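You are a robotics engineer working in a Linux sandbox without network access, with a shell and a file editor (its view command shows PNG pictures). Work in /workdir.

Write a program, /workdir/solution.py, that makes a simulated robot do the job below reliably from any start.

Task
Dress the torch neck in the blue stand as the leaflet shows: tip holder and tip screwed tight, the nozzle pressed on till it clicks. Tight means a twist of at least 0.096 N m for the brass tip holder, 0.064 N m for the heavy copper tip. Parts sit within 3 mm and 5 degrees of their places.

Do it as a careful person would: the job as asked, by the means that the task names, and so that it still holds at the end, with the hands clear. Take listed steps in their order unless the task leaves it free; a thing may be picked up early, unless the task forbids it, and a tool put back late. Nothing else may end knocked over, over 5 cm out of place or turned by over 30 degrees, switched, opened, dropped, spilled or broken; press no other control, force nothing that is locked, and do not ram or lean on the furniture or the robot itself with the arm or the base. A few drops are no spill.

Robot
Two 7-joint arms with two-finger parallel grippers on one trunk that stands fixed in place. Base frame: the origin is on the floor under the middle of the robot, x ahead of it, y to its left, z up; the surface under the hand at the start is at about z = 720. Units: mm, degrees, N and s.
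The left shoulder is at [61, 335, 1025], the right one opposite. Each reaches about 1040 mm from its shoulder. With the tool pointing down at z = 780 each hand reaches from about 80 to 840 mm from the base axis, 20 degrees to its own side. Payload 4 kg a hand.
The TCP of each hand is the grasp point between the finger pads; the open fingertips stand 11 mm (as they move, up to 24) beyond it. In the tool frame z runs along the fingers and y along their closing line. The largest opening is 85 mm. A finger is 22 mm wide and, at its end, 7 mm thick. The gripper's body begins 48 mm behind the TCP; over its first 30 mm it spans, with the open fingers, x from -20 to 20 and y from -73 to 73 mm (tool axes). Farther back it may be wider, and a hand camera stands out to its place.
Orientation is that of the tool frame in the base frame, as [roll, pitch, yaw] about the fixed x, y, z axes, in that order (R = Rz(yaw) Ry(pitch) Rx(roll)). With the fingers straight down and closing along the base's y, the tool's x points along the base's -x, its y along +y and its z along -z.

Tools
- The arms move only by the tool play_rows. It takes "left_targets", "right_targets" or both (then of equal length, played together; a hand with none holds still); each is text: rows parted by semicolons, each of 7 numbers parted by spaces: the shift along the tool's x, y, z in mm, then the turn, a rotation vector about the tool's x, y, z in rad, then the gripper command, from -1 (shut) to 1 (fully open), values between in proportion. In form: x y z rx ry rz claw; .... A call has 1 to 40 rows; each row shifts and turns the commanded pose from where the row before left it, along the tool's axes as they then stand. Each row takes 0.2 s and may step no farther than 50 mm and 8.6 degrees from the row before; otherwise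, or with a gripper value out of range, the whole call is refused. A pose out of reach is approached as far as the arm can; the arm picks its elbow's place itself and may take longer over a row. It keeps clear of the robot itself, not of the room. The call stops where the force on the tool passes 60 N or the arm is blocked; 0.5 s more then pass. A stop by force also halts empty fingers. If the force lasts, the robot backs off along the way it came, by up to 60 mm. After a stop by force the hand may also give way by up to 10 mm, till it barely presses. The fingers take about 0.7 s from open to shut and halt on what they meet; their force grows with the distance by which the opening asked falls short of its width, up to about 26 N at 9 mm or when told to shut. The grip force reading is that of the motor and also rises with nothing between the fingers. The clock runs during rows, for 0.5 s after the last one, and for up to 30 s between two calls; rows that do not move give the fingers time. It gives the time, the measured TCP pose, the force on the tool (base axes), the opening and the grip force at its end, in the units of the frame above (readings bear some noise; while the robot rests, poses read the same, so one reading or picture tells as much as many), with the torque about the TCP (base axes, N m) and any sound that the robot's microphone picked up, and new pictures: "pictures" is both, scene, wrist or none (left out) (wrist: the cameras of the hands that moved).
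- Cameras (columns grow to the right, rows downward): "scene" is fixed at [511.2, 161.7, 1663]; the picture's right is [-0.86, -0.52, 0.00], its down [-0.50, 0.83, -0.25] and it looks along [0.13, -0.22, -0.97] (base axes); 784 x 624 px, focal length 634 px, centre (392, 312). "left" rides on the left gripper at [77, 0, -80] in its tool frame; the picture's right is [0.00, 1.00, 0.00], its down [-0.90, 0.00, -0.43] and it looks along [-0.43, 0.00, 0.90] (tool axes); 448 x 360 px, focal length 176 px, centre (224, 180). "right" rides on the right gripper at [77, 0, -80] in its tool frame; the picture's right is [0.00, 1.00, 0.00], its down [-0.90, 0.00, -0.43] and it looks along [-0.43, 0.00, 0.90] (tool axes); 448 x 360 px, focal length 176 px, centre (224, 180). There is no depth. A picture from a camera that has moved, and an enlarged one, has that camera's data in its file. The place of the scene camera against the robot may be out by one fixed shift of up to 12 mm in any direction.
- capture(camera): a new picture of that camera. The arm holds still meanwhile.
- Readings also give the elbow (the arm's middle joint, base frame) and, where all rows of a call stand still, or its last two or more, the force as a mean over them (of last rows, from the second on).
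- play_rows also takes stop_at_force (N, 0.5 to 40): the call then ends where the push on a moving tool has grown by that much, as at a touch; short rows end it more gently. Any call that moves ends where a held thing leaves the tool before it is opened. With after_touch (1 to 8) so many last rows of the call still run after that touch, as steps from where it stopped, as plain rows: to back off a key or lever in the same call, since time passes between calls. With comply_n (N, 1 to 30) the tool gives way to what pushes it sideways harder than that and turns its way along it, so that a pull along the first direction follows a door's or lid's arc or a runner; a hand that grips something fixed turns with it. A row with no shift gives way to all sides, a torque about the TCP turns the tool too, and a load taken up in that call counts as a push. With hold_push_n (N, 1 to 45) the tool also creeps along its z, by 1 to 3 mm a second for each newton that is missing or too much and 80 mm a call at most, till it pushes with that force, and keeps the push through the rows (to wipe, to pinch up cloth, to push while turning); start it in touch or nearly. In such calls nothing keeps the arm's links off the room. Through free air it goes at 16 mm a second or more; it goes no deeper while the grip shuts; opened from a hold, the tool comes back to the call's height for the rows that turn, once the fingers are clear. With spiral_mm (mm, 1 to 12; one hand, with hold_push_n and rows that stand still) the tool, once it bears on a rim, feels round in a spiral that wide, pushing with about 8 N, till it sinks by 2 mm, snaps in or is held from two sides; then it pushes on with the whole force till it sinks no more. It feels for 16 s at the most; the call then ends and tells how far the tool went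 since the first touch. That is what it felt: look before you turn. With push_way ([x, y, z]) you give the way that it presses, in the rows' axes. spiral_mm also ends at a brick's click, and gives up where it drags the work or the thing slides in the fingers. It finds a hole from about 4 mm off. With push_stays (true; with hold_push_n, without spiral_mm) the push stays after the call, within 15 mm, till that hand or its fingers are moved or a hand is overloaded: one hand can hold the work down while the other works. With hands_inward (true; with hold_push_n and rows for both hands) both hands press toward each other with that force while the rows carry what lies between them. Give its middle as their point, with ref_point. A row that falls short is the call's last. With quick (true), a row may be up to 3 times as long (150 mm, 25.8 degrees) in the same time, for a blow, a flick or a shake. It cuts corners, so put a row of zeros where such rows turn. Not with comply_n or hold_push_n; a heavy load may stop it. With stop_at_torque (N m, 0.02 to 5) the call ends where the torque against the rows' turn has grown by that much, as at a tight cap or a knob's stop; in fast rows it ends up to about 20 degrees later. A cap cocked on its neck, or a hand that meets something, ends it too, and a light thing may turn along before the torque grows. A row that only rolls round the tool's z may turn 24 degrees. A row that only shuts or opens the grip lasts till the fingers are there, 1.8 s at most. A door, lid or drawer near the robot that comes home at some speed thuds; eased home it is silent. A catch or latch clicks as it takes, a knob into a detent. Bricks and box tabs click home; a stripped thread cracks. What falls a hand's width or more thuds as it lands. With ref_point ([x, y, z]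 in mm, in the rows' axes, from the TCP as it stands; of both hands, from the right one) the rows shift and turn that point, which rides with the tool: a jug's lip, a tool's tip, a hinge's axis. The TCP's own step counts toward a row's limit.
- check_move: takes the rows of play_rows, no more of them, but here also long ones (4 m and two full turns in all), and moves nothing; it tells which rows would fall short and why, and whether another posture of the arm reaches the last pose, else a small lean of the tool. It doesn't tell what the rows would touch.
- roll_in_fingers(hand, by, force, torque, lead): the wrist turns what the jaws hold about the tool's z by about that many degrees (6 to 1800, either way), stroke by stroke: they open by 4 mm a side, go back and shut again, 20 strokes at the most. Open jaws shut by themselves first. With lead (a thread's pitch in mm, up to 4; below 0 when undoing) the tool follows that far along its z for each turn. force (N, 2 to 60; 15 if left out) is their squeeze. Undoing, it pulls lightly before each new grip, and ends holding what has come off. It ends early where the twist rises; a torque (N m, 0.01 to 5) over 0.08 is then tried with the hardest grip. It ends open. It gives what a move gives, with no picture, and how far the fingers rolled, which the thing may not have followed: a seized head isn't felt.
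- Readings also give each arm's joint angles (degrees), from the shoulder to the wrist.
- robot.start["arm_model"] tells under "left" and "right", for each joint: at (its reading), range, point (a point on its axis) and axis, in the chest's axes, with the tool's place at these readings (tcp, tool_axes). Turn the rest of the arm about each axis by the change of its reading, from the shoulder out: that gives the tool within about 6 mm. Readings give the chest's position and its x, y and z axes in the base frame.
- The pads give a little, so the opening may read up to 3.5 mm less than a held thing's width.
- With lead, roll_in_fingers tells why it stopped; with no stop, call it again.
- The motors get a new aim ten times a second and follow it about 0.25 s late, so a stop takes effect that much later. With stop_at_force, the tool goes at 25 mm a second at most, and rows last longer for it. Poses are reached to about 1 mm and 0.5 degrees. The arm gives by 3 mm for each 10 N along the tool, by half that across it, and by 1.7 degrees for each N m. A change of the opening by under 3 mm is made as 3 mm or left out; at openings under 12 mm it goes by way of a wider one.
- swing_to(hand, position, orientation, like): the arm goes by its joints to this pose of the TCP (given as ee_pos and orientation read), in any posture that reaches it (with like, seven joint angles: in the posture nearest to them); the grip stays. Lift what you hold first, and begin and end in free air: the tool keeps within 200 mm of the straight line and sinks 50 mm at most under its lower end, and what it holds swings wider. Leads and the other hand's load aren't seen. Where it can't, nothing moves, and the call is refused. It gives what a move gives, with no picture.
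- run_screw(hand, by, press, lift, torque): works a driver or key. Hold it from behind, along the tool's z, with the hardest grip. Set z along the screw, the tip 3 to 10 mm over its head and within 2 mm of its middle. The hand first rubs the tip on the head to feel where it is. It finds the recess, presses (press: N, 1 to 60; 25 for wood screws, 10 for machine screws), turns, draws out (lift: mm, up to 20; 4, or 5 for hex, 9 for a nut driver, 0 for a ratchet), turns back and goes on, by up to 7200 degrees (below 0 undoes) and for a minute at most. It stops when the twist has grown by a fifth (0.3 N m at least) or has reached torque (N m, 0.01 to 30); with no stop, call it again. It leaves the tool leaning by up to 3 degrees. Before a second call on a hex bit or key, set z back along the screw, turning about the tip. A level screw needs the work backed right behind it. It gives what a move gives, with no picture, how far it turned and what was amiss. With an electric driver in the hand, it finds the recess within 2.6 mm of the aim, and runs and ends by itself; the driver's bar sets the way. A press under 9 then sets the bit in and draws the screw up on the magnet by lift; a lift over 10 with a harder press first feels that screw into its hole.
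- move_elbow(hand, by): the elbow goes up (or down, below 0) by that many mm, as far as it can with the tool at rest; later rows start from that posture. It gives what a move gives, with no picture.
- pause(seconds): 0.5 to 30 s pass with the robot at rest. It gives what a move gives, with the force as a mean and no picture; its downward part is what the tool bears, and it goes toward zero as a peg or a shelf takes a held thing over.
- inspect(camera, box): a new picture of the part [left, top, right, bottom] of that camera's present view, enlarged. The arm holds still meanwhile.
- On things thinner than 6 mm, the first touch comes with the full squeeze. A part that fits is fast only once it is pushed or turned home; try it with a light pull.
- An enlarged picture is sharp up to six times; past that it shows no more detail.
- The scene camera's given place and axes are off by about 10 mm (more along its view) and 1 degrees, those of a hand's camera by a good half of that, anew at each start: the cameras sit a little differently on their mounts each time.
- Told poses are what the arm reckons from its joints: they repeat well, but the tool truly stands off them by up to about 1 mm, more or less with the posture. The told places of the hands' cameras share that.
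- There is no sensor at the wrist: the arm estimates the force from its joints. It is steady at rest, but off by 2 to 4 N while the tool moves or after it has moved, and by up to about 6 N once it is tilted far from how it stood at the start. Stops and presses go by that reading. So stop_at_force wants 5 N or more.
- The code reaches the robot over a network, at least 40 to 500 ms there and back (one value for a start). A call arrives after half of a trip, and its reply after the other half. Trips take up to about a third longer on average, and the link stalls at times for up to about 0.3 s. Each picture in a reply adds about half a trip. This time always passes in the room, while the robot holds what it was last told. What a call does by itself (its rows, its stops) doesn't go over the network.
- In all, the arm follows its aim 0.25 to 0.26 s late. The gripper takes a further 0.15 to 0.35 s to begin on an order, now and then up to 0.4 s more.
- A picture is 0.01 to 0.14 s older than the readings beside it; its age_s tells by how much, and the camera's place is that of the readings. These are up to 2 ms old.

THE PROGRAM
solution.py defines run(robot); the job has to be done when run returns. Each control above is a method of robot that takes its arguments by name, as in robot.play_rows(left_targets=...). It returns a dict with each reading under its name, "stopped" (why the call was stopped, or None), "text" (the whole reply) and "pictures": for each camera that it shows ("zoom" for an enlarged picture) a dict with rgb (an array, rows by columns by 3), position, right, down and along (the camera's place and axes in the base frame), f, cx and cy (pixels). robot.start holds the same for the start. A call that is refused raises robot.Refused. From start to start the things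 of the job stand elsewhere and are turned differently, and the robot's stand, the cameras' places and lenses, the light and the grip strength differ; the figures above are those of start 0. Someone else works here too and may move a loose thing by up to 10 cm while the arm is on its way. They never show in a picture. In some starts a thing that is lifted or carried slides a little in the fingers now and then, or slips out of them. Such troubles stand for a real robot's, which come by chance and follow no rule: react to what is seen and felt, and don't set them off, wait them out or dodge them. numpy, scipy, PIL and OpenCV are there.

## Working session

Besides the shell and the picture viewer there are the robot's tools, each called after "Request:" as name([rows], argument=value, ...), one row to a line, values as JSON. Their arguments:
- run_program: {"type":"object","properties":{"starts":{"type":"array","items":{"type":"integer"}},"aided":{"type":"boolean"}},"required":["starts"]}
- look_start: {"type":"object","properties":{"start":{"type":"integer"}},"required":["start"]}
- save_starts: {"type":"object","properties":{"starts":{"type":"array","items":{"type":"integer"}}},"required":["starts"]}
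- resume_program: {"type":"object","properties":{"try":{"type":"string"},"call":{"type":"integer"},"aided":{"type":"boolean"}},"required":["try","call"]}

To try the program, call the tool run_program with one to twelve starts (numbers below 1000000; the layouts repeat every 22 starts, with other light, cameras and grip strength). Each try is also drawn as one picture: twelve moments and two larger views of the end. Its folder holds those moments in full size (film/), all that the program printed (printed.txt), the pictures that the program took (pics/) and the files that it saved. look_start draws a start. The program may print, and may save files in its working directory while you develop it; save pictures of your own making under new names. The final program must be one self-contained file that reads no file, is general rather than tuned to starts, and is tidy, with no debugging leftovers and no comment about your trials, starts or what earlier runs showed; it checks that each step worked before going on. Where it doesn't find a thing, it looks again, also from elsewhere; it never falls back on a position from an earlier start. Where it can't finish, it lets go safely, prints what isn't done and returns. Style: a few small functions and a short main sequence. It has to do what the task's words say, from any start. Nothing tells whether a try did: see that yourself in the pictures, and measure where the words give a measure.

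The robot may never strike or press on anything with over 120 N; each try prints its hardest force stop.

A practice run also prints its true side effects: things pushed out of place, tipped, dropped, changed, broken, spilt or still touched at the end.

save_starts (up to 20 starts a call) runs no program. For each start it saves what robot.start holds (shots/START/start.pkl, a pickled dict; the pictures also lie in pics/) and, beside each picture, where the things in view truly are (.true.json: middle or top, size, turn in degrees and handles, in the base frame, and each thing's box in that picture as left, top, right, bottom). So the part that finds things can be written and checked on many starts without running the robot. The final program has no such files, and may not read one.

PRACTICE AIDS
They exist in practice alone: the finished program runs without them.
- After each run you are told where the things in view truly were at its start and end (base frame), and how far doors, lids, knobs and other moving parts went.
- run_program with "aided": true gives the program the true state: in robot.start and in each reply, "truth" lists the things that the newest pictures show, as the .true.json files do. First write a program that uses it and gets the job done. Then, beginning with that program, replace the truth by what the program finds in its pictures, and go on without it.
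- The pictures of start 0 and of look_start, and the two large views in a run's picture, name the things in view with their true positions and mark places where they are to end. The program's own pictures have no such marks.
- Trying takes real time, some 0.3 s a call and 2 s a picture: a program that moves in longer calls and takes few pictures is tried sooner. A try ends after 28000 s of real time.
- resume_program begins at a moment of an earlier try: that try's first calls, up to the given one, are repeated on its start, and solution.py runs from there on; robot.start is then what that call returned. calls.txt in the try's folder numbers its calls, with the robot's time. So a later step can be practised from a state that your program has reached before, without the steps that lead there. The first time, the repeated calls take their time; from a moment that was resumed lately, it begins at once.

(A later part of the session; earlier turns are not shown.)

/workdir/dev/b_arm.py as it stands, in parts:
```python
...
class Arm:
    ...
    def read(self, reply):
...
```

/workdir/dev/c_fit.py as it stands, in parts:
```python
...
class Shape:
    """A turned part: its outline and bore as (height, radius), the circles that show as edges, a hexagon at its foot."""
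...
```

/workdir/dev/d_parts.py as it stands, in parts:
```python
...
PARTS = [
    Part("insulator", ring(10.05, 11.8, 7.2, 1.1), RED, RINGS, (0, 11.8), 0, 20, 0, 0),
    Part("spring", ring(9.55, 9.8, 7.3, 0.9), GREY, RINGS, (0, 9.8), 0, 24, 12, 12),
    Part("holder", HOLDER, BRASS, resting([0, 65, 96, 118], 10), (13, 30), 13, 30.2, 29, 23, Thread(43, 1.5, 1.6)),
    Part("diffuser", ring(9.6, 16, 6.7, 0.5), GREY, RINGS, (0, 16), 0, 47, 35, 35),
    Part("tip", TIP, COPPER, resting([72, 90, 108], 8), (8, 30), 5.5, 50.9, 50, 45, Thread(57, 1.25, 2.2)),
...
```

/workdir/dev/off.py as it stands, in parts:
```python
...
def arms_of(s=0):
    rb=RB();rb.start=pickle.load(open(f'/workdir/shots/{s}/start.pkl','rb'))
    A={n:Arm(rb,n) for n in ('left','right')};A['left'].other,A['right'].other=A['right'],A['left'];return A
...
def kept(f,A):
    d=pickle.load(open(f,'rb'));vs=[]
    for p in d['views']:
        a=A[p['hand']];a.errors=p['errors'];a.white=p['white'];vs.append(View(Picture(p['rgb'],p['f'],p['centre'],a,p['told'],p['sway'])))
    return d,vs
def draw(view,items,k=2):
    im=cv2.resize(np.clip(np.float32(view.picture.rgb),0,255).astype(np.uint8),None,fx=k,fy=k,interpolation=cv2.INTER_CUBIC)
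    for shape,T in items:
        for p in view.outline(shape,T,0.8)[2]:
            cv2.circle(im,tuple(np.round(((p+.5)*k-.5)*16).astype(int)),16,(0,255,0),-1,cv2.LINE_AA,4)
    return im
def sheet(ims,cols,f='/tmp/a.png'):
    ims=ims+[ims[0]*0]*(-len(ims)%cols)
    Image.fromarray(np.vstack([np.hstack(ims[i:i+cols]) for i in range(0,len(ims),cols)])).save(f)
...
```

Request:
run_program(starts=[12,13,14,15,16,17,18,19,20,21])

```text
start 12: the program ran to its end; ended at 2009 s after 1057 calls; force stops 0; side effects: none; picture: runs/031_start12/film.png
truly, at the start (base frame, mm): blue torch neck stand middle [715.0, -62.0, 774.0], turned 126.0 degrees; red neck insulator middle [760.0, 270.0, 726.0], turned 42.0 degrees; steel nozzle spring middle [747.0, 157.0, 737.0], turned -103.0 degrees; white gas diffuser middle [666.0, -342.0, 728.0], turned 36.0 degrees; brass tip holder middle [565.0, 110.0, 728.0], turned -4.0 degrees; heavy copper tip middle [589.0, -251.0, 726.0], turned -107.0 degrees; conical nozzle middle [649.0, -121.0, 733.0], turned 72.0 degrees; small spares board middle [705.0, -265.0, 734.0], turned -90.0 degrees; small parts board middle [723.0, 137.0, 729.0], turned -98.0 degrees; folded blue t-shirt middle [727.0, 467.0, 749.0], turned -89.0 degrees; folded blue t-shirt middle [732.0, 472.0, 729.0], turned -91.0 degrees
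truly, at the end (base frame, mm): blue torch neck stand middle [715.0, -62.0, 774.0], turned 126.0 degrees; red neck insulator middle [697.0, -38.0, 804.0], turned 109.0 degrees; steel nozzle spring middle [697.0, -38.0, 815.0], turned 153.0 degrees; brass tip holder middle [697.0, -38.0, 835.0], turned 149.0 degrees; heavy copper tip middle [697.0, -38.0, 861.0], turned -150.0 degrees; conical nozzle middle [698.0, -37.0, 840.0], turned -169.0 degrees; blue work t-shirt middle [732.0, -492.0, 768.0], its own corners (two of the hem, then the upper outer ends) [[724.0, -398.0, 728.0], [751.0, -503.0, 726.0], [603.0, -412.0, 736.0], [792.0, -423.0, 725.0]], the middle of its top edge [700.0, -603.0, 729.0], 12% lying open; folded blue t-shirt middle [727.0, 467.0, 749.0], turned -89.0 degrees; grey laundry tray middle [710.0, -500.0, 750.0], turned 180.0 degrees; folded blue t-shirt middle [732.0, 472.0, 729.0], turned -91.0 degrees; small spares board middle [705.0, -265.0, 734.0], turned -90.0 degrees
Trying again with the spring: the fingers missed the spring
Trying again with the tip: the fingers met something beside the tip

start 13: the program ran to its end; ended at 1759 s after 1077 calls; force stops 0; side effects: none; picture: runs/031_start13/film.png
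truly, at the start (base frame, mm): blue torch neck stand middle [708.0, -13.0, 774.0], turned -168.0 degrees; red neck insulator middle [681.0, 299.0, 738.0], turned 10.0 degrees; steel nozzle spring middle [610.0, 157.0, 725.0], turned 82.0 degrees; white gas diffuser middle [733.0, -131.0, 740.0], turned 4.0 degrees; brass tip holder middle [775.0, 301.0, 728.0], turned 127.0 degrees; heavy copper tip middle [520.0, -136.0, 726.0], turned 116.0 degrees; conical nozzle middle [718.0, -288.0, 734.0], turned 146.0 degrees; small spares board middle [706.0, -184.0, 734.0], turned -67.0 degrees; small parts board middle [662.0, 251.0, 729.0], turned -94.0 degrees; folded blue t-shirt middle [677.0, 517.0, 749.0], turned -89.0 degrees; blue work t-shirt middle [682.0, -442.0, 768.0], its own corners (two of the hem, then the upper outer ends) [[674.0, -348.0, 728.0], [701.0, -453.0, 726.0], [553.0, -362.0, 736.0], [742.0, -373.0, 725.0]], the middle of its top edge [650.0, -553.0, 729.0], 12% lying open; folded blue t-shirt middle [682.0, 522.0, 729.0], turned -91.0 degrees; grey laundry tray middle [660.0, -450.0, 750.0], turned 180.0 degrees
truly, at the end (base frame, mm): blue torch neck stand middle [707.0, -13.0, 774.0], turned -168.0 degrees; red neck insulator middle [678.0, -19.0, 804.0], turned 13.0 degrees; steel nozzle spring middle [678.0, -20.0, 815.0], turned -76.0 degrees; white gas diffuser middle [678.0, -20.0, 841.0], turned 173.0 degrees; brass tip holder middle [678.0, -19.0, 835.0], turned 144.0 degrees; heavy copper tip middle [678.0, -19.0, 861.0], turned -148.0 degrees; conical nozzle middle [679.0, -20.0, 841.0], turned -7.0 degrees; blue work t-shirt middle [682.0, -442.0, 768.0], its own corners (two of the hem, then the upper outer ends) [[674.0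, -348.0, 728.0], [701.0, -453.0, 726.0], [553.0, -362.0, 736.0], [742.0, -373.0, 725.0]], the middle of its top edge [650.0, -553.0, 729.0], 12% lying open; grey laundry tray middle [660.0, -450.0, 750.0], turned 180.0 degrees; folded blue t-shirt middle [677.0, 517.0, 749.0], turned -89.0 degrees; folded blue t-shirt middle [682.0, 522.0, 729.0], turned -91.0 degrees; small parts board middle [662.0, 251.0, 729.0], turned -94.0 degrees; small spares board middle [706.0, -184.0, 734.0], turned -67.0 degrees
Trying again with the insulator: the part slipped out of the fingers
Trying again with the spring: the fingers missed the spring

start 14: the program ran to its end; ended at 1717 s after 1006 calls; force stops 0; side effects: none; picture: runs/031_start14/film.png
truly, at the start (base frame, mm): blue torch neck stand middle [701.0, 37.0, 774.0], turned -16.0 degrees; red neck insulator middle [774.0, 204.0, 726.0], turned -153.0 degrees; steel nozzle spring middle [591.0, 236.0, 737.0], turned -129.0 degrees; white gas diffuser middle [671.0, -144.0, 728.0], turned 144.0 degrees; brass tip holder middle [598.0, 143.0, 728.0], turned -55.0 degrees; heavy copper tip middle [627.0, -121.0, 726.0], turned 78.0 degrees; conical nozzle middle [509.0, -228.0, 734.0], turned -131.0 degrees; small parts board middle [615.0, 220.0, 729.0], turned -76.0 degrees; small spares board middle [697.0, -252.0, 734.0], turned -95.0 degrees; blue work t-shirt middle [682.0, -442.0, 768.0], its own corners (two of the hem, then the upper outer ends) [[674.0, -348.0, 728.0], [701.0, -453.0, 726.0], [553.0, -362.0, 736.0], [742.0, -373.0, 725.0]], the middle of its top edge [650.0, -553.0, 729.0], 12% lying open; grey laundry tray middle [660.0, -450.0, 750.0], turned 180.0 degrees
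truly, at the end (base frame, mm): blue torch neck stand middle [702.0, 37.0, 774.0], turned -16.0 degrees; red neck insulator middle [730.0, 28.0, 804.0], turned 163.0 degrees; steel nozzle spring middle [730.0, 29.0, 815.0], turned 111.0 degrees; white gas diffuser middle [730.0, 28.0, 841.0], turned -98.0 degrees; brass tip holder middle [730.0, 28.0, 835.0], turned 41.0 degrees; heavy copper tip middle [730.0, 28.0, 861.0], turned -153.0 degrees; conical nozzle middle [730.0, 29.0, 840.0], turned -106.0 degrees; blue work t-shirt middle [682.0, -442.0, 768.0], its own corners (two of the hem, then the upper outer ends) [[674.0, -348.0, 728.0], [701.0, -453.0, 726.0], [553.0, -362.0, 736.0], [742.0, -373.0, 725.0]], the middle of its top edge [650.0, -553.0, 729.0], 12% lying open; grey laundry tray middle [660.0, -450.0, 750.0], turned 180.0 degrees; folded blue t-shirt middle [677.0, 517.0, 749.0], turned -89.0 degrees; folded blue t-shirt middle [682.0, 522.0, 729.0], turned -91.0 degrees; small parts board middle [615.0, 220.0, 729.0], turned -76.0 degrees; small spares board middle [697.0, -252.0, 734.0], turned -95.0 degrees
Trying again with the insulator: the fingers missed the insulator

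start 15: the program ran to its end; ended at 1626 s after 906 calls; force stops 0; side effects: none; picture: runs/031_start15/film.png
truly, at the start (base frame, mm): blue torch neck stand middle [657.0, 18.0, 774.0], turned -80.0 degrees; red neck insulator middle [537.0, 330.0, 726.0], turned 43.0 degrees; steel nozzle spring middle [487.0, 188.0, 725.0], turned -5.0 degrees; white gas diffuser middle [728.0, -172.0, 740.0], turned 3.0 degrees; brass tip holder middle [782.0, 281.0, 728.0], turned 53.0 degrees; heavy copper tip middle [607.0, -206.0, 738.0], turned 147.0 degrees; conical nozzle middle [710.0, -236.0, 733.0], turned -52.0 degrees; small parts board middle [605.0, 214.0, 729.0], turned -80.0 degrees; small spares board middle [648.0, -153.0, 734.0], turned -82.0 degrees; folded blue t-shirt middle [677.0, 567.0, 749.0], turned -89.0 degrees; folded blue t-shirt middle [682.0, 572.0, 729.0], turned -91.0 degrees
truly, at the end (base frame, mm): blue torch neck stand middle [657.0, 18.0, 774.0], turned -80.0 degrees; red neck insulator middle [662.0, -12.0, 804.0], turned 25.0 degrees; steel nozzle spring middle [662.0, -11.0, 815.0], turned -117.0 degrees; white gas diffuser middle [662.0, -11.0, 841.0], turned 52.0 degrees; brass tip holder middle [662.0, -11.0, 835.0], turned 150.0 degrees; heavy copper tip middle [662.0, -11.0, 861.0], turned -140.0 degrees; conical nozzle middle [662.0, -11.0, 840.0], turned -107.0 degrees; blue work t-shirt middle [682.0, -392.0, 768.0], its own corners (two of the hem, then the upper outer ends) [[674.0, -298.0, 728.0], [701.0, -403.0, 726.0], [553.0, -312.0, 736.0], [742.0, -323.0, 725.0]], the middle of its top edge [650.0, -503.0, 729.0], 12% lying open; grey laundry tray middle [660.0, -400.0, 750.0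], turned 180.0 degrees; small parts board middle [605.0, 214.0, 729.0], turned -80.0 degrees; folded blue t-shirt middle [677.0, 567.0, 749.0], turned -89.0 degrees; folded blue t-shirt middle [682.0, 572.0, 729.0], turned -91.0 degrees; small spares board middle [648.0, -153.0, 734.0], turned -82.0 degrees

start 16: the program ran to its end; ended at 2186 s after 1090 calls; force stops 0; side effects: none; picture: runs/031_start16/film.png
truly, at the start (base frame, mm): blue torch neck stand middle [637.0, -73.0, 774.0], turned -155.0 degrees; red neck insulator middle [590.0, 201.0, 726.0], turned -139.0 degrees; steel nozzle spring middle [668.0, 255.0, 725.0], turned 4.0 degrees; white gas diffuser middle [624.0, -324.0, 740.0], turned -26.0 degrees; brass tip holder middle [814.0, 125.0, 740.0], turned -59.0 degrees; heavy copper tip middle [561.0, -271.0, 738.0], turned -23.0 degrees; conical nozzle middle [780.0, -245.0, 733.0], turned 50.0 degrees; small spares board middle [651.0, -286.0, 734.0], turned -102.0 degrees; small parts board middle [721.0, 139.0, 729.0], turned -118.0 degrees; blue work t-shirt middle [733.0, -492.0, 768.0], its own corners (two of the hem, then the upper outer ends) [[724.0, -398.0, 728.0], [752.0, -502.0, 726.0], [604.0, -411.0, 736.0], [792.0, -423.0, 725.0]], the middle of its top edge [700.0, -602.0, 729.0], 12% lying open; folded blue t-shirt middle [726.0, 468.0, 749.0], turned -89.0 degrees
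truly, at the end (base frame, mm): blue torch neck stand middle [637.0, -72.0, 774.0], turned -155.0 degrees; red neck insulator middle [610.0, -85.0, 804.0], turned 113.0 degrees; steel nozzle spring middle [610.0, -85.0, 815.0], turned -162.0 degrees; white gas diffuser middle [610.0, -85.0, 841.0], turned 99.0 degrees; brass tip holder middle [610.0, -85.0, 835.0], turned 16.0 degrees; heavy copper tip middle [610.0, -85.0, 861.0], turned -81.0 degrees; conical nozzle middle [610.0, -86.0, 840.0], turned -173.0 degrees; small spares board middle [651.0, -286.0, 734.0], turned -102.0 degrees; blue work t-shirt middle [733.0, -492.0, 768.0], its own corners (two of the hem, then the upper outer ends) [[724.0, -398.0, 728.0], [752.0, -502.0, 726.0], [604.0, -411.0, 736.0], [792.0, -423.0, 725.0]], the middle of its top edge [700.0, -602.0, 729.0], 12% lying open; folded blue t-shirt middle [726.0, 468.0, 749.0], turned -89.0 degrees; grey laundry tray middle [710.0, -500.0, 750.0], turned 180.0 degrees; folded blue t-shirt middle [732.0, 472.0, 729.0], turned -91.0 degrees; small parts board middle [721.0, 139.0, 729.0], turned -118.0 degrees
Trying again with the insulator: the part slipped out of the fingers

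start 17: the program ran to its end; ended at 1540 s after 857 calls; force stops 0; side effects: none; picture: runs/031_start17/film.png
truly, at the start (base frame, mm): blue torch neck stand middle [703.0, -19.0, 774.0], turned -110.0 degrees; red neck insulator middle [545.0, 280.0, 726.0], turned 45.0 degrees; steel nozzle spring middle [748.0, 280.0, 730.0], turned -23.0 degrees; white gas diffuser middle [511.0, -262.0, 728.0], turned 126.0 degrees; brass tip holder middle [596.0, 218.0, 728.0], turned 138.0 degrees; heavy copper tip middle [604.0, -301.0, 726.0], turned -71.0 degrees; conical nozzle middle [757.0, -245.0, 734.0], turned 174.0 degrees; small spares board middle [645.0, -206.0, 734.0], turned -86.0 degrees; blue work t-shirt middle [682.0, -442.0, 768.0], its own corners (two of the hem, then the upper outer ends) [[674.0, -348.0, 728.0], [701.0, -453.0, 726.0], [553.0, -362.0, 736.0], [742.0, -373.0, 725.0]], the middle of its top edge [650.0, -553.0, 729.0], 12% lying open; grey laundry tray middle [660.0, -450.0, 750.0], turned 180.0 degrees
truly, at the end (base frame, mm): blue torch neck stand middle [703.0, -19.0, 774.0], turned -110.0 degrees; red neck insulator middle [693.0, -47.0, 804.0], turned 94.0 degrees; steel nozzle spring middle [693.0, -47.0, 815.0], turned -167.0 degrees; white gas diffuser middle [693.0, -47.0, 841.0], turned -74.0 degrees; brass tip holder middle [693.0, -47.0, 835.0], turned -31.0 degrees; heavy copper tip middle [693.0, -47.0, 861.0], turned -149.0 degrees; conical nozzle middle [692.0, -46.0, 840.0], turned -93.0 degrees; blue work t-shirt middle [682.0, -442.0, 768.0], its own corners (two of the hem, then the upper outer ends) [[674.0, -348.0, 728.0], [701.0, -453.0, 726.0], [553.0, -362.0, 736.0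], [742.0, -373.0, 725.0]], the middle of its top edge [650.0, -553.0, 729.0], 12% lying open; grey laundry tray middle [660.0, -450.0, 750.0], turned 180.0 degrees; folded blue t-shirt middle [677.0, 517.0, 749.0], turned -89.0 degrees; folded blue t-shirt middle [682.0, 522.0, 729.0], turned -91.0 degrees; small spares board middle [645.0, -206.0, 734.0], turned -86.0 degrees; small parts board middle [727.0, 218.0, 729.0], turned -80.0 degrees

start 18: the program ran to its end; ended at 2795 s after 1413 calls; force stops 0; side effects: neck nozzle on the floor; picture: runs/031_start18/film.png
truly, at the start (base frame, mm): blue torch neck stand middle [637.0, -91.0, 774.0], turned 11.0 degrees; red neck insulator middle [688.0, 93.0, 726.0], turned 37.0 degrees; steel nozzle spring middle [615.0, 103.0, 725.0], turned 6.0 degrees; white gas diffuser middle [600.0, -354.0, 728.0], turned -78.0 degrees; brass tip holder middle [572.0, 114.0, 728.0], turned 87.0 degrees; heavy copper tip middle [772.0, -214.0, 726.0], turned 32.0 degrees; conical nozzle middle [510.0, -241.0, 734.0], turned 122.0 degrees; small parts board middle [611.0, 192.0, 729.0], turned -87.0 degrees; small spares board middle [654.0, -248.0, 734.0], turned -103.0 degrees; blue work t-shirt middle [682.0, -492.0, 768.0], its own corners (two of the hem, then the upper outer ends) [[674.0, -398.0, 728.0], [701.0, -503.0, 726.0], [553.0, -412.0, 736.0], [742.0, -423.0, 725.0]], the middle of its top edge [650.0, -603.0, 729.0], 12% lying open; grey laundry tray middle [660.0, -500.0, 750.0], turned 180.0 degrees; folded blue t-shirt middle [677.0, 467.0, 749.0], turned -89.0 degrees
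truly, at the end (base frame, mm): blue torch neck stand middle [637.0, -90.0, 774.0], turned 11.0 degrees; red neck insulator middle [667.0, -85.0, 804.0], turned -29.0 degrees; steel nozzle spring middle [667.0, -85.0, 815.0], turned -126.0 degrees; white gas diffuser middle [666.0, -85.0, 841.0], turned 33.0 degrees; brass tip holder middle [667.0, -85.0, 835.0], turned 145.0 degrees; heavy copper tip middle [667.0, -85.0, 861.0], turned 45.0 degrees; conical nozzle middle [248.0, 150.0, 14.0], turned 165.0 degrees; blue work t-shirt middle [682.0, -492.0, 768.0], its own corners (two of the hem, then the upper outer ends) [[674.0, -398.0, 728.0], [701.0, -503.0, 726.0], [553.0, -412.0, 736.0], [742.0, -423.0, 725.0]], the middle of its top edge [650.0, -603.0, 729.0], 12% lying open; folded blue t-shirt middle [677.0, 467.0, 749.0], turned -89.0 degrees; grey laundry tray middle [660.0, -500.0, 750.0], turned 180.0 degrees; folded blue t-shirt middle [682.0, 472.0, 729.0], turned -91.0 degrees; small spares board middle [654.0, -248.0, 734.0], turned -103.0 degrees; small parts board middle [611.0, 192.0, 729.0], turned -87.0 degrees
Trying again with the spring: the spring is stuck 5 mm too high
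Trying again with the nozzle: the part slipped out of the fingers
Not done: nozzle, as the nozzle was not found.

start 19: the program ran to its end; ended at 1626 s after 1007 calls; force stops 0; side effects: none; picture: runs/031_start19/film.png
truly, at the start (base frame, mm): blue torch neck stand middle [666.0, -32.0, 774.0], turned 139.0 degrees; red neck insulator middle [538.0, 207.0, 726.0], turned -18.0 degrees; steel nozzle spring middle [681.0, 94.0, 725.0], turned 50.0 degrees; white gas diffuser middle [552.0, -298.0, 729.0], turned -80.0 degrees; brass tip holder middle [692.0, 272.0, 728.0], turned 53.0 degrees; heavy copper tip middle [514.0, -309.0, 726.0], turned -52.0 degrees; conical nozzle middle [585.0, -181.0, 738.0], turned 35.0 degrees; small spares board middle [655.0, -252.0, 734.0], turned -75.0 degrees; small parts board middle [655.0, 185.0, 729.0], turned -90.0 degrees; folded blue t-shirt middle [677.0, 467.0, 749.0], turned -89.0 degrees; folded blue t-shirt middle [682.0, 472.0, 729.0], turned -91.0 degrees; blue work t-shirt middle [682.0, -492.0, 768.0], its own corners (two of the hem, then the upper outer ends) [[674.0, -398.0, 728.0], [701.0, -503.0, 726.0], [553.0, -412.0, 736.0], [742.0, -423.0, 725.0]], the middle of its top edge [650.0, -603.0, 729.0], 12% lying open; grey laundry tray middle [660.0, -500.0, 750.0], turned 180.0 degrees
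truly, at the end (base frame, mm): blue torch neck stand middle [666.0, -32.0, 774.0], turned 139.0 degrees; red neck insulator middle [644.0, -12.0, 804.0], turned -34.0 degrees; steel nozzle spring middle [644.0, -12.0, 815.0], turned 65.0 degrees; brass tip holder middle [644.0, -12.0, 835.0], turned 156.0 degrees; heavy copper tip middle [644.0, -12.0, 861.0], turned -151.0 degrees; conical nozzle middle [644.0, -12.0, 840.0], turned 121.0 degrees; blue work t-shirt middle [682.0, -492.0, 768.0], its own corners (two of the hem, then the upper outer ends) [[674.0, -398.0, 728.0], [701.0, -503.0, 726.0], [553.0, -412.0, 736.0], [742.0, -423.0, 725.0]], the middle of its top edge [650.0, -603.0, 729.0], 12% lying open; folded blue t-shirt middle [677.0, 467.0, 749.0], turned -89.0 degrees; grey laundry tray middle [660.0, -500.0, 750.0], turned 180.0 degrees; folded blue t-shirt middle [682.0, 472.0, 729.0], turned -91.0 degrees; small spares board middle [655.0, -252.0, 734.0], turned -75.0 degrees; small parts board middle [655.0, 185.0, 729.0], turned -90.0 degrees
Trying again with the diffuser: the diffuser has turned in the fingers

start 20: the program ran to its end; ended at 2750 s after 1574 calls; force stops 0; side effects: none; picture: runs/031_start20/film.png
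truly, at the start (base frame, mm): blue torch neck stand middle [676.0, -126.0, 774.0], turned 50.0 degrees; red neck insulator middle [732.0, 87.0, 726.0], turned -19.0 degrees; steel nozzle spring middle [606.0, 64.0, 725.0], turned -35.0 degrees; white gas diffuser middle [811.0, -250.0, 729.0], turned -6.0 degrees; brass tip holder middle [566.0, 164.0, 728.0], turned 179.0 degrees; heavy copper tip middle [583.0, -387.0, 726.0], turned -118.0 degrees; conical nozzle middle [780.0, -367.0, 745.0], turned 75.0 degrees; blue work t-shirt middle [733.0, -542.0, 768.0], its own corners (two of the hem, then the upper outer ends) [[724.0, -448.0, 728.0], [752.0, -552.0, 726.0], [604.0, -461.0, 736.0], [792.0, -473.0, 725.0]], the middle of its top edge [700.0, -652.0, 729.0], 12% lying open; small spares board middle [758.0, -323.0, 734.0], turned -95.0 degrees; grey laundry tray middle [710.0, -550.0, 750.0], turned 180.0 degrees; small parts board middle [748.0, 180.0, 729.0], turned -88.0 degrees
truly, at the end (base frame, mm): blue torch neck stand middle [677.0, -126.0, 774.0], turned 50.0 degrees; red neck insulator middle [695.0, -103.0, 804.0], turned -85.0 degrees; steel nozzle spring middle [696.0, -103.0, 815.0], turned 73.0 degrees; white gas diffuser middle [696.0, -103.0, 841.0], turned -56.0 degrees; brass tip holder middle [696.0, -103.0, 835.0], turned 145.0 degrees; heavy copper tip middle [696.0, -103.0, 861.0], turned -160.0 degrees; conical nozzle middle [696.0, -102.0, 841.0], turned -146.0 degrees; folded blue t-shirt middle [726.0, 418.0, 749.0], turned -89.0 degrees; folded blue t-shirt middle [732.0, 422.0, 729.0], turned -91.0 degrees; blue work t-shirt middle [733.0, -542.0, 768.0], its own corners (two of the hem, then the upper outer ends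) [[724.0, -448.0, 728.0], [752.0, -552.0, 726.0], [604.0, -461.0, 736.0], [792.0, -473.0, 725.0]], the middle of its top edge [700.0, -652.0, 729.0], 12% lying open; grey laundry tray middle [710.0, -550.0, 750.0], turned 180.0 degrees; small spares board middle [758.0, -323.0, 734.0], turned -95.0 degrees; small parts board middle [748.0, 180.0, 729.0], turned -88.0 degrees
Trying again with the diffuser: the fingers missed the diffuser

start 21: the program ran to its end; ended at 1467 s after 877 calls; force stops 0; side effects: none; picture: runs/031_start21/film.png
truly, at the start (base frame, mm): blue torch neck stand middle [668.0, -116.0, 774.0], turned -34.0 degrees; red neck insulator middle [742.0, 163.0, 738.0], turned 165.0 degrees; steel nozzle spring middle [649.0, 221.0, 725.0], turned 127.0 degrees; white gas diffuser middle [567.0, -404.0, 728.0], turned 98.0 degrees; brass tip holder middle [593.0, 50.0, 728.0], turned -1.0 degrees; heavy copper tip middle [781.0, -344.0, 738.0], turned 153.0 degrees; conical nozzle middle [589.0, -265.0, 733.0], turned 154.0 degrees; small spares board middle [703.0, -333.0, 734.0], turned -95.0 degrees; small parts board middle [668.0, 132.0, 729.0], turned -93.0 degrees; blue work t-shirt middle [682.0, -542.0, 768.0], its own corners (two of the hem, then the upper outer ends) [[674.0, -448.0, 728.0], [701.0, -553.0, 726.0], [553.0, -462.0, 736.0], [742.0, -473.0, 725.0]], the middle of its top edge [650.0, -653.0, 729.0], 12% lying open; grey laundry tray middle [660.0, -550.0, 750.0], turned 180.0 degrees
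truly, at the end (base frame, mm): blue torch neck stand middle [668.0, -116.0, 774.0], turned -34.0 degrees; red neck insulator middle [693.0, -133.0, 804.0], turned 180.0 degrees; steel nozzle spring middle [693.0, -133.0, 815.0], turned -141.0 degrees; white gas diffuser middle [692.0, -133.0, 841.0], turned 24.0 degrees; brass tip holder middle [693.0, -133.0, 835.0], turned 143.0 degrees; heavy copper tip middle [693.0, -133.0, 861.0], turned -83.0 degrees; conical nozzle middle [692.0, -133.0, 841.0], turned -123.0 degrees; folded blue t-shirt middle [677.0, 417.0, 749.0], turned -89.0 degrees; folded blue t-shirt middle [682.0, 422.0, 729.0], turned -91.0 degrees; blue work t-shirt middle [682.0, -542.0, 768.0], its own corners (two of the hem, then the upper outer ends) [[674.0, -448.0, 728.0], [701.0, -553.0, 726.0], [553.0, -462.0, 736.0], [742.0, -473.0, 725.0]], the middle of its top edge [650.0, -653.0, 729.0], 12% lying open; grey laundry tray middle [660.0, -550.0, 750.0], turned 180.0 degrees; small spares board middle [703.0, -333.0, 734.0], turned -95.0 degrees; small parts board middle [668.0, 132.0, 729.0], turned -93.0 degrees
```

```bash
cd /workdir; mkdir -p dev/old31; cp dev/[a-h]_*.py dev/dbg2.py dev/old31/; awk '/DONE tip/{f=1} f' runs/031_start18/log.txt | cut -c1-220 | head -16; n=$(grep "trouble the part slipped" runs/031_start18/log.txt | sed 's/\[\([0-9]*\).*/\1/'); awk -v n=$n '$1>=n-12&&$1<=n+2' runs/031_start18/trace.txt | cut -c1-260
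```

```text
[797 1708s] DONE tip None
[797 1708s] rss 392 cpu 128.56
[797 1708s] candidates nozzle [(0.69, 509.0, -241.0), (0.55, 849.0, 88.0), (0.54, 545.0, -222.0), (0.54, 616.0, -136.0), (0.47, 620.0, 116.0)]
[823 1774s] identify nozzle [ 508.96 -241.04  730.  ] [ 510.31 -240.3   731.86] [-0.85 -0.53 -0.01] {'nozzle': 0.57}
[823 1774s] grasp [('right', 0.57, True, 14, 84)]
[832 1805s] hover nozzle 0.6 [-0.01 -0.23  0.1 ]
[840 1820s] down nozzle [ 0.87 -0.55  0.79] [-0.5 -0.5  2.6] 33.4
[843 1825s] gripped nozzle 0.63 27.0 26.9 [-0.81  0.59 19.02]
[845 1829s] STOPPED play_rows stopped in row 4 (right hand): the held thing left the tool; the commanded pose is now the measured one
[845 1829s] trouble the part slipped out of the fingers None fit_part:1348 fetch:1324 set_on:1198 measure_neck:1150 swing:306 move:248 follow:240 read:161
[846 1830s] HEARD heard: thud, thud {}
[847 1832s] HEARD heard: thud {}
[874 1872s] identify nozzle [ 510.31 -240.3   731.86] [ 507.44 -239.89  723.73] [-1.    0.    0.01] {'nozzle': 0.17}
[905 1904s] candidates nozzle [(0.69, 466.0, -169.0), (0.68, 466.0, -218.0), (0.68, 479.0, 244.0), (0.56, 847.0, 91.0), (0.54, 616.0, -136.0)]
[930 1975s] identify nozzle [ 465.97 -169.09  730.  ] [ 452.21 -158.7   713.78] [ 0.02 -1.   -0.04] {'nozzle': 0.19}
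[955 2014s] identify nozzle [ 465.97 -218.05  730.  ] [ 451.75 -204.53  715.53] [-0.    1.    0.01] {'nozzle': 0.2}
833 play_rows right 1808.7 [509.0, -251.2, 773.9] [168.0, 6.2, -149.5] F [1.5, 0.5, 3.3] w 33.4 J [-3.3, 42.3, -5.9, 104.6, -16.8, 35.0, -136.0] [342.2, -351.8, 1336.9] 
834 play_rows right 1810.0 [510.9, -252.0, 774.3] [168.0, 6.2, -149.5] F [0.8, 0.6, 4.3] w 33.4 J [-3.3, 42.3, -5.8, 104.3, -16.8, 35.3, -136.0] [342.1, -352.1, 1335.9] 
835 play_rows right 1811.2 [511.0, -252.0, 774.5] [168.0, 6.2, -149.5] F [0.8, 0.7, 4.3] w 33.4 J [-3.3, 42.3, -5.8, 104.3, -16.8, 35.3, -136.0] [342.1, -352.1, 1335.9] 
836 play_rows right 1812.5 [511.6, -251.4, 775.5] [168.0, 6.2, -149.5] F [0.2, 0.3, 3.6] w 33.4 J [-3.2, 42.2, -5.7, 104.1, -16.8, 35.5, -136.1] [341.9, -350.9, 1337.0] 
837 play_rows right 1816.9 [510.1, -245.5, 750.6] [168.0, 6.2, -149.5] F [0.6, 1.1, 2.3] w 33.4 J [-3.4, 45.3, -7.3, 104.7, -16.0, 31.7, -136.7] [358.1, -353.2, 1320.9] 
838 play_rows right 1818.1 [510.9, -245.2, 749.9] [168.0, 6.2, -149.5] F [-0.2, 0.2, 2.5] w 33.4 J [-3.4, 45.4, -7.2, 104.6, -16.1, 31.6, -136.7] [358.1, -353.2, 1320.9] 
839 play_rows right 1819.4 [510.8, -245.3, 749.9] [168.0, 6.2, -149.5] F [-0.2, 0.3, 2.5] w 33.4 J [-3.4, 45.4, -7.3, 104.7, -16.1, 31.6, -136.7] [358.1, -353.2, 1320.9] 
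840 play_rows right 1820.5 [511.6, -246.3, 751.1] [168.0, 6.2, -149.5] F [-0.5, -0.5, 2.6] w 33.4 J [-3.5, 45.3, -7.2, 104.5, -16.0, 31.8, -136.7] [357.8, -353.9, 1320.8] 
843 play_rows right 1824.8 [511.5, -246.1, 751.1] [168.0, 6.2, -149.5] F [-0.3, -0.4, 2.6] w 27.0 J [-3.5, 45.3, -7.2, 104.5, -16.0, 31.8, -136.7] [357.8, -353.9, 1320.8] 
844 play_rows right 1827.1 [510.9, -246.7, 781.1] [168.0, 6.2, -149.5] F [0.2, 1.3, 0.6] w 27.0 J [-3.0, 41.6, -6.3, 104.1, -16.0, 36.0, -137.5] [337.9, -350.0, 1340.0] 
845 play_rows right 1828.8 [510.1, -246.8, 870.7] [168.1, 6.2, -149.5] F [0.1, 1.3, 1.8] w 0.0 J [-1.3, 31.9, -3.8, 100.3, -15.2, 49.2, -140.7] [282.1, -341.0, 1382.0] stopped in row 4 (right hand): the held thing left the tool; the commanded pose is now the m
846 play_rows right 1830.4 [510.0, -246.9, 870.7] [168.0, 6.2, -149.5] F [0.2, 1.3, 2.0] w 6.1 J [-1.4, 31.9, -3.9, 100.2, -15.2, 49.3, -140.6] [282.1, -341.0, 1382.0] 
847 play_rows right 1832.2 [510.8, -254.2, 899.9] [168.0, 6.3, -149.5] F [-0.5, 0.3, 2.3] w 6.1 J [-1.9, 29.3, -3.2, 98.2, -14.8, 54.0, -140.9] [266.0, -342.1, 1392.1] 
```

```bash
cd /workdir; for f in runs/02[69]*/log.txt runs/03*/log.txt; do grep -H -B2 -E "trouble the part slipped" $f | cut -c6-230; done; echo; grep -h "in hand" runs/02[69]*/log.txt runs/03*/log.txt | sed 's/.*in hand//' | tr -d '[]' | awk 'NF==10 && ($6^2+$8^2>5 || $9>3)'
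```

```text
029_start11/log.txt-[653 1026s] HEARD heard: thud {}
029_start11/log.txt-[653 1026s] STOPPED play_rows stopped in row 5 (right hand): the held thing left the tool; the commanded pose is now the measured one
029_start11/log.txt:[653 1026s] trouble the part slipped out of the fingers ([537.0, -227.0, 747.0], 91) fit_part:1343 fetch:1314 set_on:1176 aim_at_neck:1137 swing:304 move:247 follow:239 read:160
029_start5/log.txt-[172 268s] HEARD heard: thud {}
029_start5/log.txt-[172 268s] STOPPED play_rows stopped in row 6 (left hand): the held thing left the tool; the commanded pose is now the measured one
029_start5/log.txt:[172 268s] trouble the part slipped out of the fingers ([741.0, 170.0, 741.0], 180) fit_part:1343 fetch:1314 set_on:1179 move_over:253 move:247 follow:239 read:160
029_start7/log.txt-[344 516s] gripped holder 0.87 30.0 30.0 [-4.24  0.46 20.47]
029_start7/log.txt-[345 517s] STOPPED play_rows stopped in row 6 (left hand): the held thing left the tool; the commanded pose is now the measured one
029_start7/log.txt:[345 517s] trouble the part slipped out of the fingers ([720.0, 164.0, 728.0], 98) fit_part:1343 fetch:1311 pick_up:1055 move:247 follow:239 read:160
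030_start11/log.txt-[306 454s] gripped holder 0.82 12.9 12.4 [-10.4   -0.53  20.11]
030_start11/log.txt-[308 458s] STOPPED play_rows stopped in row 5 (left hand): the held thing left the tool; the commanded pose is now the measured one
030_start11/log.txt:[308 458s] trouble the part slipped out of the fingers ([799.0, 111.0, 728.0], 96) fit_part:1337 fetch:1313 set_on:1193 measure_neck:1145 swing:306 move:248 follow:240 read:161
031_start13/log.txt-[162 259s] HEARD heard: thud {}
031_start13/log.txt-[162 259s] STOPPED swing_to stopped (left hand): the held thing left the tool; the commanded pose is now the measured one
031_start13/log.txt:[162 259s] trouble the part slipped out of the fingers None fit_part:1348 fetch:1324 set_on:1198 measure_neck:1150 swing:313 hop:279 read:161
031_start16/log.txt-[160 313s] HEARD heard: thud {}
031_start16/log.txt-[160 313s] STOPPED swing_to stopped (left hand): the held thing left the tool; the commanded pose is now the measured one
031_start16/log.txt:[160 313s] trouble the part slipped out of the fingers None fit_part:1348 fetch:1324 set_on:1198 measure_neck:1150 swing:313 hop:279 read:161
031_start18/log.txt-[843 1825s] gripped nozzle 0.63 27.0 26.9 [-0.81  0.59 19.02]
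031_start18/log.txt-[845 1829s] STOPPED play_rows stopped in row 4 (right hand): the held thing left the tool; the commanded pose is now the measured one
031_start18/log.txt:[845 1829s] trouble the part slipped out of the fingers None fit_part:1348 fetch:1324 set_on:1198 measure_neck:1150 swing:306 move:248 follow:240 read:161

 holder 0.76 0.76 0.76 0.76 -0.68 -0.13 -0.94 3.59 12.9
 nozzle 0.79 0.79 0.78 0.78 -1.11  0.07 -2.07 1.23 26.6
 nozzle 0.63 0.63 0.65 0.65 -0.99  0.28  2.41 3.44 26.9
```

```bash
cd /workdir; for s in 12 13 14 18 19; do echo "== $s"; grep -B4 -A2 -E "trouble" runs/031_start$s/log.txt | grep -v -E "rss|HEARD|STOPPED" | cut -c1-190 | head -24; done; echo == 20; awk '/DONE holder/{f=1} /DONE diffuser/{f=0} f' runs/031_start20/log.txt | cut -c1-190
```

```text
== 12
[239 434s] grasp [('left', 1.54, True, 12, 12)]
[247 461s] hover spring 0.76 [-0.15  0.11 -0.61]
[255 475s] down spring [0.14 0.07 0.43] [ 1.4 -0.4  0.7] 24.8
[258 479s] gripped spring 0.55 0.0 19.1 [-6.08 -0.14 21.3 ]
[259 481s] trouble the fingers missed the spring None fit_part:1348 fetch:1322 pick_up:1059
[287 519s] identify spring [746.97 155.67 737.39] [761.68 172.76 723.31] [ 0.14  0.99 -0.02] {'spring': 0.25, 'diffuser': 0.25}
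[316 545s] candidates spring [(0.9, 689.0, 155.0), (0.75, 630.0, -132.0), (0.71, 587.0, -259.0), (0.77, 893.0, 218.0), (0.77, 498.0, 157.0)]
--
[684 1253s] identify tip [ 588.96 -251.59  730.  ] [ 589.13 -251.28  725.58] [-0.29 -0.96  0.01] {'tip': 0.88}
[684 1253s] grasp [('right', 1.27, True, 0, 90)]
[693 1279s] hover tip 0.77 [-0.05 -0.12  0.16]
[698 1290s] down tip [0.17 0.34 3.85] [-0.8  0.1  1.3] 17.6
[698 1290s] trouble the fingers met something beside the tip None fit_part:1348 fetch:1322 pick_up:1051
[727 1329s] identify tip [ 589.13 -251.28  725.58] [ 589.23 -251.32  725.28] [-0.29 -0.96  0.01] {'tip': 0.9}
[727 1329s] grasp [('right', 1.53, True, 0, 90)]
== 13
[156 249s] down insulator [ 0.36  0.11 -0.13] [-1.   0.  -0.8] 26.5
[159 252s] gripped insulator 0.88 20.4 20.1 [-1.7   0.17 19.96]
[162 259s] trouble the part slipped out of the fingers None fit_part:1348 fetch:1324 set_on:1198 measure_neck:1150 swing:313 hop:279 read:161
[187 284s] identify insulator [681.74 299.17 738.  ] [667.91 285.44 735.12] [-0.43  0.02  0.9 ] {'insulator': 0.12}
[216 300s] candidates insulator [(0.78, 624.0, 63.0), (0.78, 625.0, 66.0), (0.6, 887.0, -447.0), (0.59, 854.0, -529.0), (0.41, 878.0, -379.0)]
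--
[312 446s] grasp [('left', 1.37, True, 6, 6)]
[321 472s] hover spring 0.84 [-0.31 -0.11  0.23]
[327 482s] down spring [-0.15  0.28 -0.23] [-0.7  1.1 -2.3] 25.2
[330 486s] gripped spring 0.62 0.0 19.1 [-1.72 -0.25 20.81]
[331 487s] trouble the fingers missed the spring None fit_part:1348 fetch:1322 pick_up:1059
[360 518s] identify spring [610.68 157.8  725.04] [626.95 172.68 744.64] [0.08 0.77 0.63] {'spring': 0.1, 'diffuser': 0.11}
[389 536s] candidates spring [(0.84, 514.0, 182.0), (0.8, 737.0, -128.0), (0.78, 511.0, 245.0), (0.72, 737.0, -146.0), (0.67, 526.0, -140.0)]
== 14
[139 219s] grasp [('left', 1.21, True, 12, 12)]
[147 236s] hover insulator 0.94 [ 0.3  -0.01 -0.04]
[153 248s] down insulator [-0.7   0.01  0.48] [-1.1  0.3 -0.9] 25.6
[156 251s] gripped insulator 0.67 0.0 20.1 [-5.53 -0.02 20.18]
[157 252s] trouble the fingers missed the insulator None fit_part:1348 fetch:1322 pick_up:1059
[185 280s] identify insulator [774.4  204.07 726.66] [763.02 190.2  720.34] [-0.39 -0.23  0.89] {'insulator': 0.1}
[214 298s] candidates insulator [(0.74, 823.0, 178.0), (0.63, 854.0, -530.0), (0.61, 890.0, -448.0), (0.47, 904.0, -493.0), (0.44, 856.0, -385.0)]
== 18
[237 480s] in hand spring [0.97 0.97 0.97 0.97] [-0.06 -0.73 -0.55] 0.59 19.8
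[242 493s] lowered spring [36.63 20.13 20.02] [ 0.27 -0.08] [-1.4 -1.5 -0.8]
[251 506s] neck left [666.71 -83.82 798.05] 0.76
[251 506s] sits spring [-0.4   0.86 13.91] 17.99 0.65 None
[251 506s] trouble the spring is stuck 5 mm too high None fit_part:1350 fasten:1333 measure_neck:1172
[278 547s] identify spring [666.34 -84.47 816.61] [666.34 -85.01 817.69] [ 0.19 -0.07  0.98] {'spring': 0.72, 'diffuser': 0.62}
[278 547s] grasp [('right', 1.16, True, 6, 6)]
--
[832 1805s] hover nozzle 0.6 [-0.01 -0.23  0.1 ]
[840 1820s] down nozzle [ 0.87 -0.55  0.79] [-0.5 -0.5  2.6] 33.4
[843 1825s] gripped nozzle 0.63 27.0 26.9 [-0.81  0.59 19.02]
[845 1829s] trouble the part slipped out of the fingers None fit_part:1348 fetch:1324 set_on:1198 measure_neck:1150 swing:306 move:248 follow:240 read:161
== 19
[585 887s] grasp [('right', 0.59, True, 2, 90)]
[594 912s] hover diffuser 0.71 [ 0.02 -0.7   0.94]
[602 924s] down diffuser [-0.04 -0.1  -0.41] [ 3.1 -1.1  1.4] 24.8
[605 927s] gripped diffuser 0.74 18.9 19.2 [-4.26 -0.12 16.14]
[606 928s] trouble the diffuser has turned in the fingers None fit_part:1348 fetch:1324 set_on:1198 upright:1181
[611 948s] laid [554. -84. 720.] 0.08
[639 972s] identify diffuser [554. -84. 728.] [554.41 -84.51 730.16] [ 0.87  0.5  -0.01] {'spring': 0.48, 'diffuser': 0.55}
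== 20
[432 842s] DONE holder None
[432 842s] rss 346 cpu 59.84
[432 842s] candidates diffuser [(0.7, 811.0, -249.0), (0.63, 663.0, -141.0), (0.81, 607.0, 63.0), (0.65, 509.0, 430.0), (0.63, 471.0, -6.0)]
[457 880s] identify diffuser [ 811.04 -249.5   730.  ] [ 811.06 -250.17  728.95] [-0.12 -0.99  0.05] {'spring': 0.3, 'diffuser': 0.52}
[482 914s] identify diffuser [ 662.99 -140.84  730.  ] [ 667.44 -146.48  745.64] [ 0.66 -0.7   0.28] {'spring': 0.42, 'diffuser': 0.35}
[508 950s] identify diffuser [606.87  63.29 730.  ] [618.2   77.16 731.2 ] [-0.26  0.79  0.56] {'spring': 0.11, 'diffuser': 0.11}
[534 986s] identify diffuser [508.96 429.86 730.  ] [522.37 417.82 726.12] [0.99 0.   0.17] {'spring': 0.26, 'diffuser': 0.26}
[534 986s] grasp [('right', 1.21, True, 12, 84)]
[545 1020s] hover diffuser 0.73 [-0.22  0.16  0.12]
[552 1032s] down diffuser [ 0.3   0.8  -0.13] [1.  0.1 2.3] 25.2
[555 1036s] gripped diffuser 0.49 0.0 19.2 [-3.38  0.4  20.88]
[556 1038s] trouble the fingers missed the diffuser None fit_part:1348 fetch:1322 pick_up:1059
[585 1076s] identify diffuser [ 811.06 -250.17  728.95] [ 794.59 -269.99  736.76] [ 0.09  0.99 -0.09] {'spring': 0.4, 'diffuser': 0.32}
[616 1106s] candidates diffuser [(0.71, 515.0, 150.0), (0.66, 514.0, 253.0), (0.66, 517.0, -127.0), (0.76, 866.0, -238.0), (0.76, 492.0, -100.0)]
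[642 1152s] identify diffuser [514.93 150.16 730.  ] [511.31 163.84 726.71] [ 1.   -0.   -0.07] {'spring': 0.27, 'diffuser': 0.27}
[667 1186s] identify diffuser [513.73 252.85 730.  ] [511.35 266.54 727.16] [ 1.    0.   -0.08] {'spring': 0.27, 'diffuser': 0.25}
[693 1224s] identify diffuser [ 517.31 -127.11  730.  ] [ 506.83 -109.47  709.72] [ 1.    0.   -0.09] {'spring': 0.27, 'diffuser': 0.28}
[720 1260s] identify diffuser [ 865.97 -238.15  730.  ] [ 865.78 -237.94  730.3 ] [ 0.08  1.   -0.02] {'spring': 0.34, 'diffuser': 0.53}
[720 1260s] grasp [('right', 3.79, False, 20, 90)]
[728 1283s] hover diffuser 0.75 [ 0.13 -0.37 -0.09]
[735 1296s] down diffuser [-0.21 -0.25  0.16] [0.4 2.4 2.3] 22.1
[738 1300s] gripped diffuser 0.8 16.8 16.0 [-2.01 -0.23 16.76]
[744 1321s] laid [604.  16. 720.] 2.24
[775 1361s] identify diffuser [604.  16. 728.] [604.1   13.96 730.58] [ 0.97 -0.25 -0.06] {'spring': 0.32, 'diffuser': 0.58}
[775 1361s] grasp [('left', 0.61, True, 4, 90)]
[783 1383s] hover diffuser 0.75 [ 0.28 -0.07  0.27]
[788 1394s] down diffuser [0.41 0.14 0.85] [1.1 1.6 1.5] 25.2
[791 1397s] gripped diffuser 0.68 18.8 19.2 [-4.24 -0.01 18.11]
[805 1424s] neck left [ 696.1  -103.33  798.32] 0.64
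[807 1426s] in hand diffuser [0.64 0.64 0.71 0.7 ] [-0.96  0.11  0.05] 0.34 18.8
[814 1440s] lowered diffuser [57.67 34.64] [0.02 0.42] [1.1 1.1 0.8]
[827 1464s] neck left [ 695.73 -103.79  798.71] 0.71
[827 1464s] sits diffuser [ 0.14  0.04 34.8 ] 1.3 0.72 None
```

```bash
cd /workdir; ls runs/031_start20/k*diffuser* runs/031_start19/k*diffuser* runs/031_start13/k*insul* | tr '\n' ' '; cat > /tmp/v.py <<'E'
import os;os.environ['MODS']='a_base b_arm c_fit d_parts e_obst f_plan g_find h_do'
exec(open('/workdir/dev/off.py').read())
A=arms_of(3)
ims=[]
for pat,ks in (('031_start20/k0791*pick_diffuser',[1,2]),('031_start20/k079*pick_diffuser',[1,2]),('031_start20/k080*inhand_diffuser',[0]),('031_start20/k0827_neck_',[0]),('031_start15/k*inhand_insulator',[0]),('031_start15/k*inhand_spring',[0])):
    for f in sorted(glob.glob('/workdir/runs/'+pat+'.pkl'))[:1]:
        d,vs=kept(f,A);ims+=[draw(vs[k],[],1) for k in ks]
sheet(ims,3)
E
python3 /tmp/v.py
```

```text
runs/031_start13/k0140_examine_insulator.pkl runs/031_start13/k0158_pick_insulator.pkl runs/031_start13/k0187_examine_insulator.pkl runs/031_start13/k0242_examine_insulator.pkl runs/031_start13/k0261_pick_insulator.pkl runs/031_start13/k0273_inhand_insulator.pkl runs/031_start19/k0456_examine_diffuser.pkl runs/031_start19/k0481_examine_diffuser.pkl runs/031_start19/k0508_examine_diffuser.pkl runs/031_start19/k0534_examine_diffuser.pkl runs/031_start19/k0549_pick_diffuser.pkl runs/031_start19/k0585_examine_diffuser.pkl runs/031_start19/k0604_pick_diffuser.pkl runs/031_start19/k0639_examine_diffuser.pkl runs/031_start19/k0656_pick_diffuser.pkl runs/031_start19/k0672_inhand_diffuser.pkl runs/031_start20/k0457_examine_diffuser.pkl runs/031_start20/k0482_examine_diffuser.pkl runs/031_start20/k0508_examine_diffuser.pkl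 runs/031_start20/k0534_examine_diffuser.pkl runs/031_start20/k0554_pick_diffuser.pkl runs/031_start20/k0585_examine_diffuser.pkl runs/031_start20/k0642_examine_diffuser.pkl runs/031_start20/k0667_examine_diffuser.pkl runs/031_start20/k0693_examine_diffuser.pkl runs/031_start20/k0720_examine_diffuser.pkl runs/031_start20/k0737_pick_diffuser.pkl runs/031_start20/k0775_examine_diffuser.pkl runs/031_start20/k0790_pick_diffuser.pkl runs/031_start20/k0807_inhand_diffuser.pkl 
```

View /tmp/a.png

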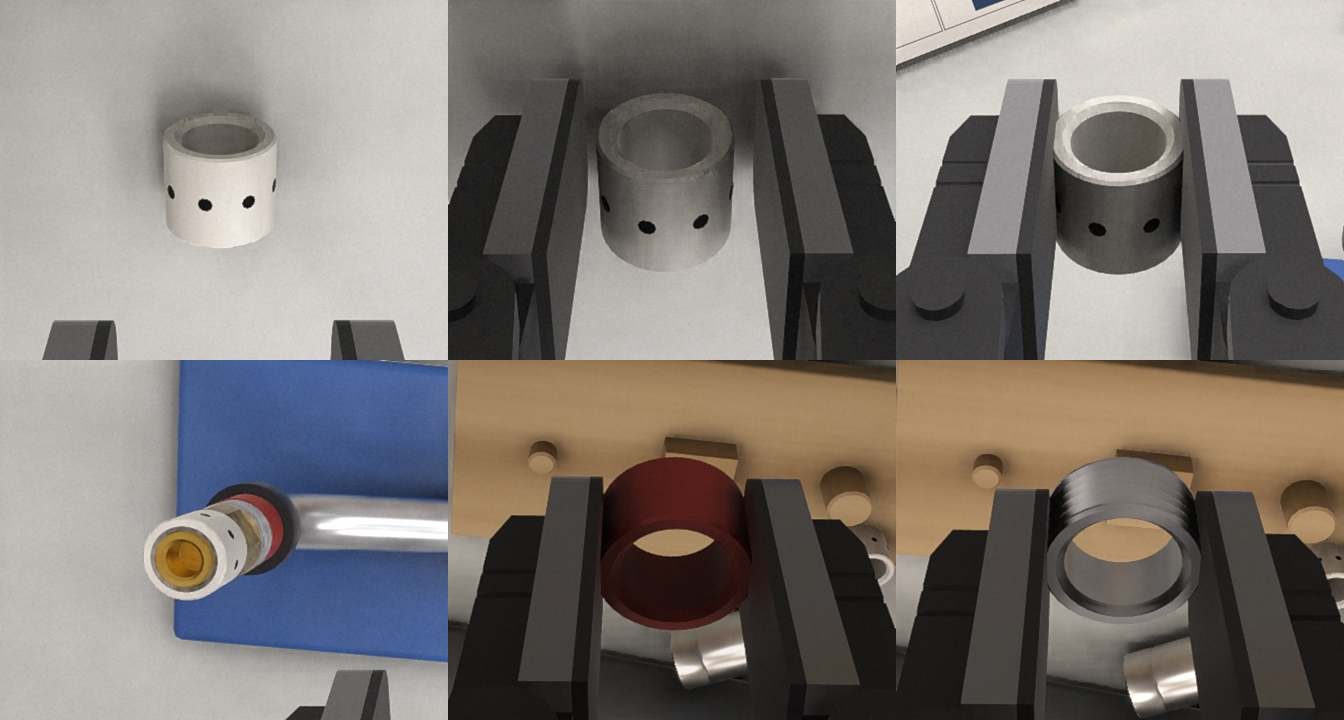

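```bash
cd /workdir; cat > /tmp/v.py <<'E'
import os;os.environ['MODS']='a_base b_arm c_fit d_parts e_obst f_plan g_find h_do'
exec(open('/workdir/dev/off.py').read())
A=arms_of(3)
ims=[]
D=PARTS[3].shape;S=Shape(D.outline,D.rims+[(8,9.6)],D.bore)
for pat,ks in (('031_start20/k0790*pick_diffuser',[1,2]),('031_start19/k0656*pick_diffuser',[1,2])):
    for f in sorted(glob.glob('/workdir/runs/'+pat+'.pkl'))[:1]:
        d,vs=kept(f,A);ims+=[draw(vs[k],[(S,d['T'])],2)[100:620,200:700] for k in ks]
sheet(ims,2)
E
python3 /tmp/v.py; grep -h "DONE diffuser" runs/029*/log.txt runs/030*/log.txt | sed 's/.*\],//' | tr '\n' ' '
```

```text
 0)  0)  0)  0)  0)  0)  0)  0)  0)  0)  0)  0)  0)  0)  0)  0)  0)  0)  0) 
```

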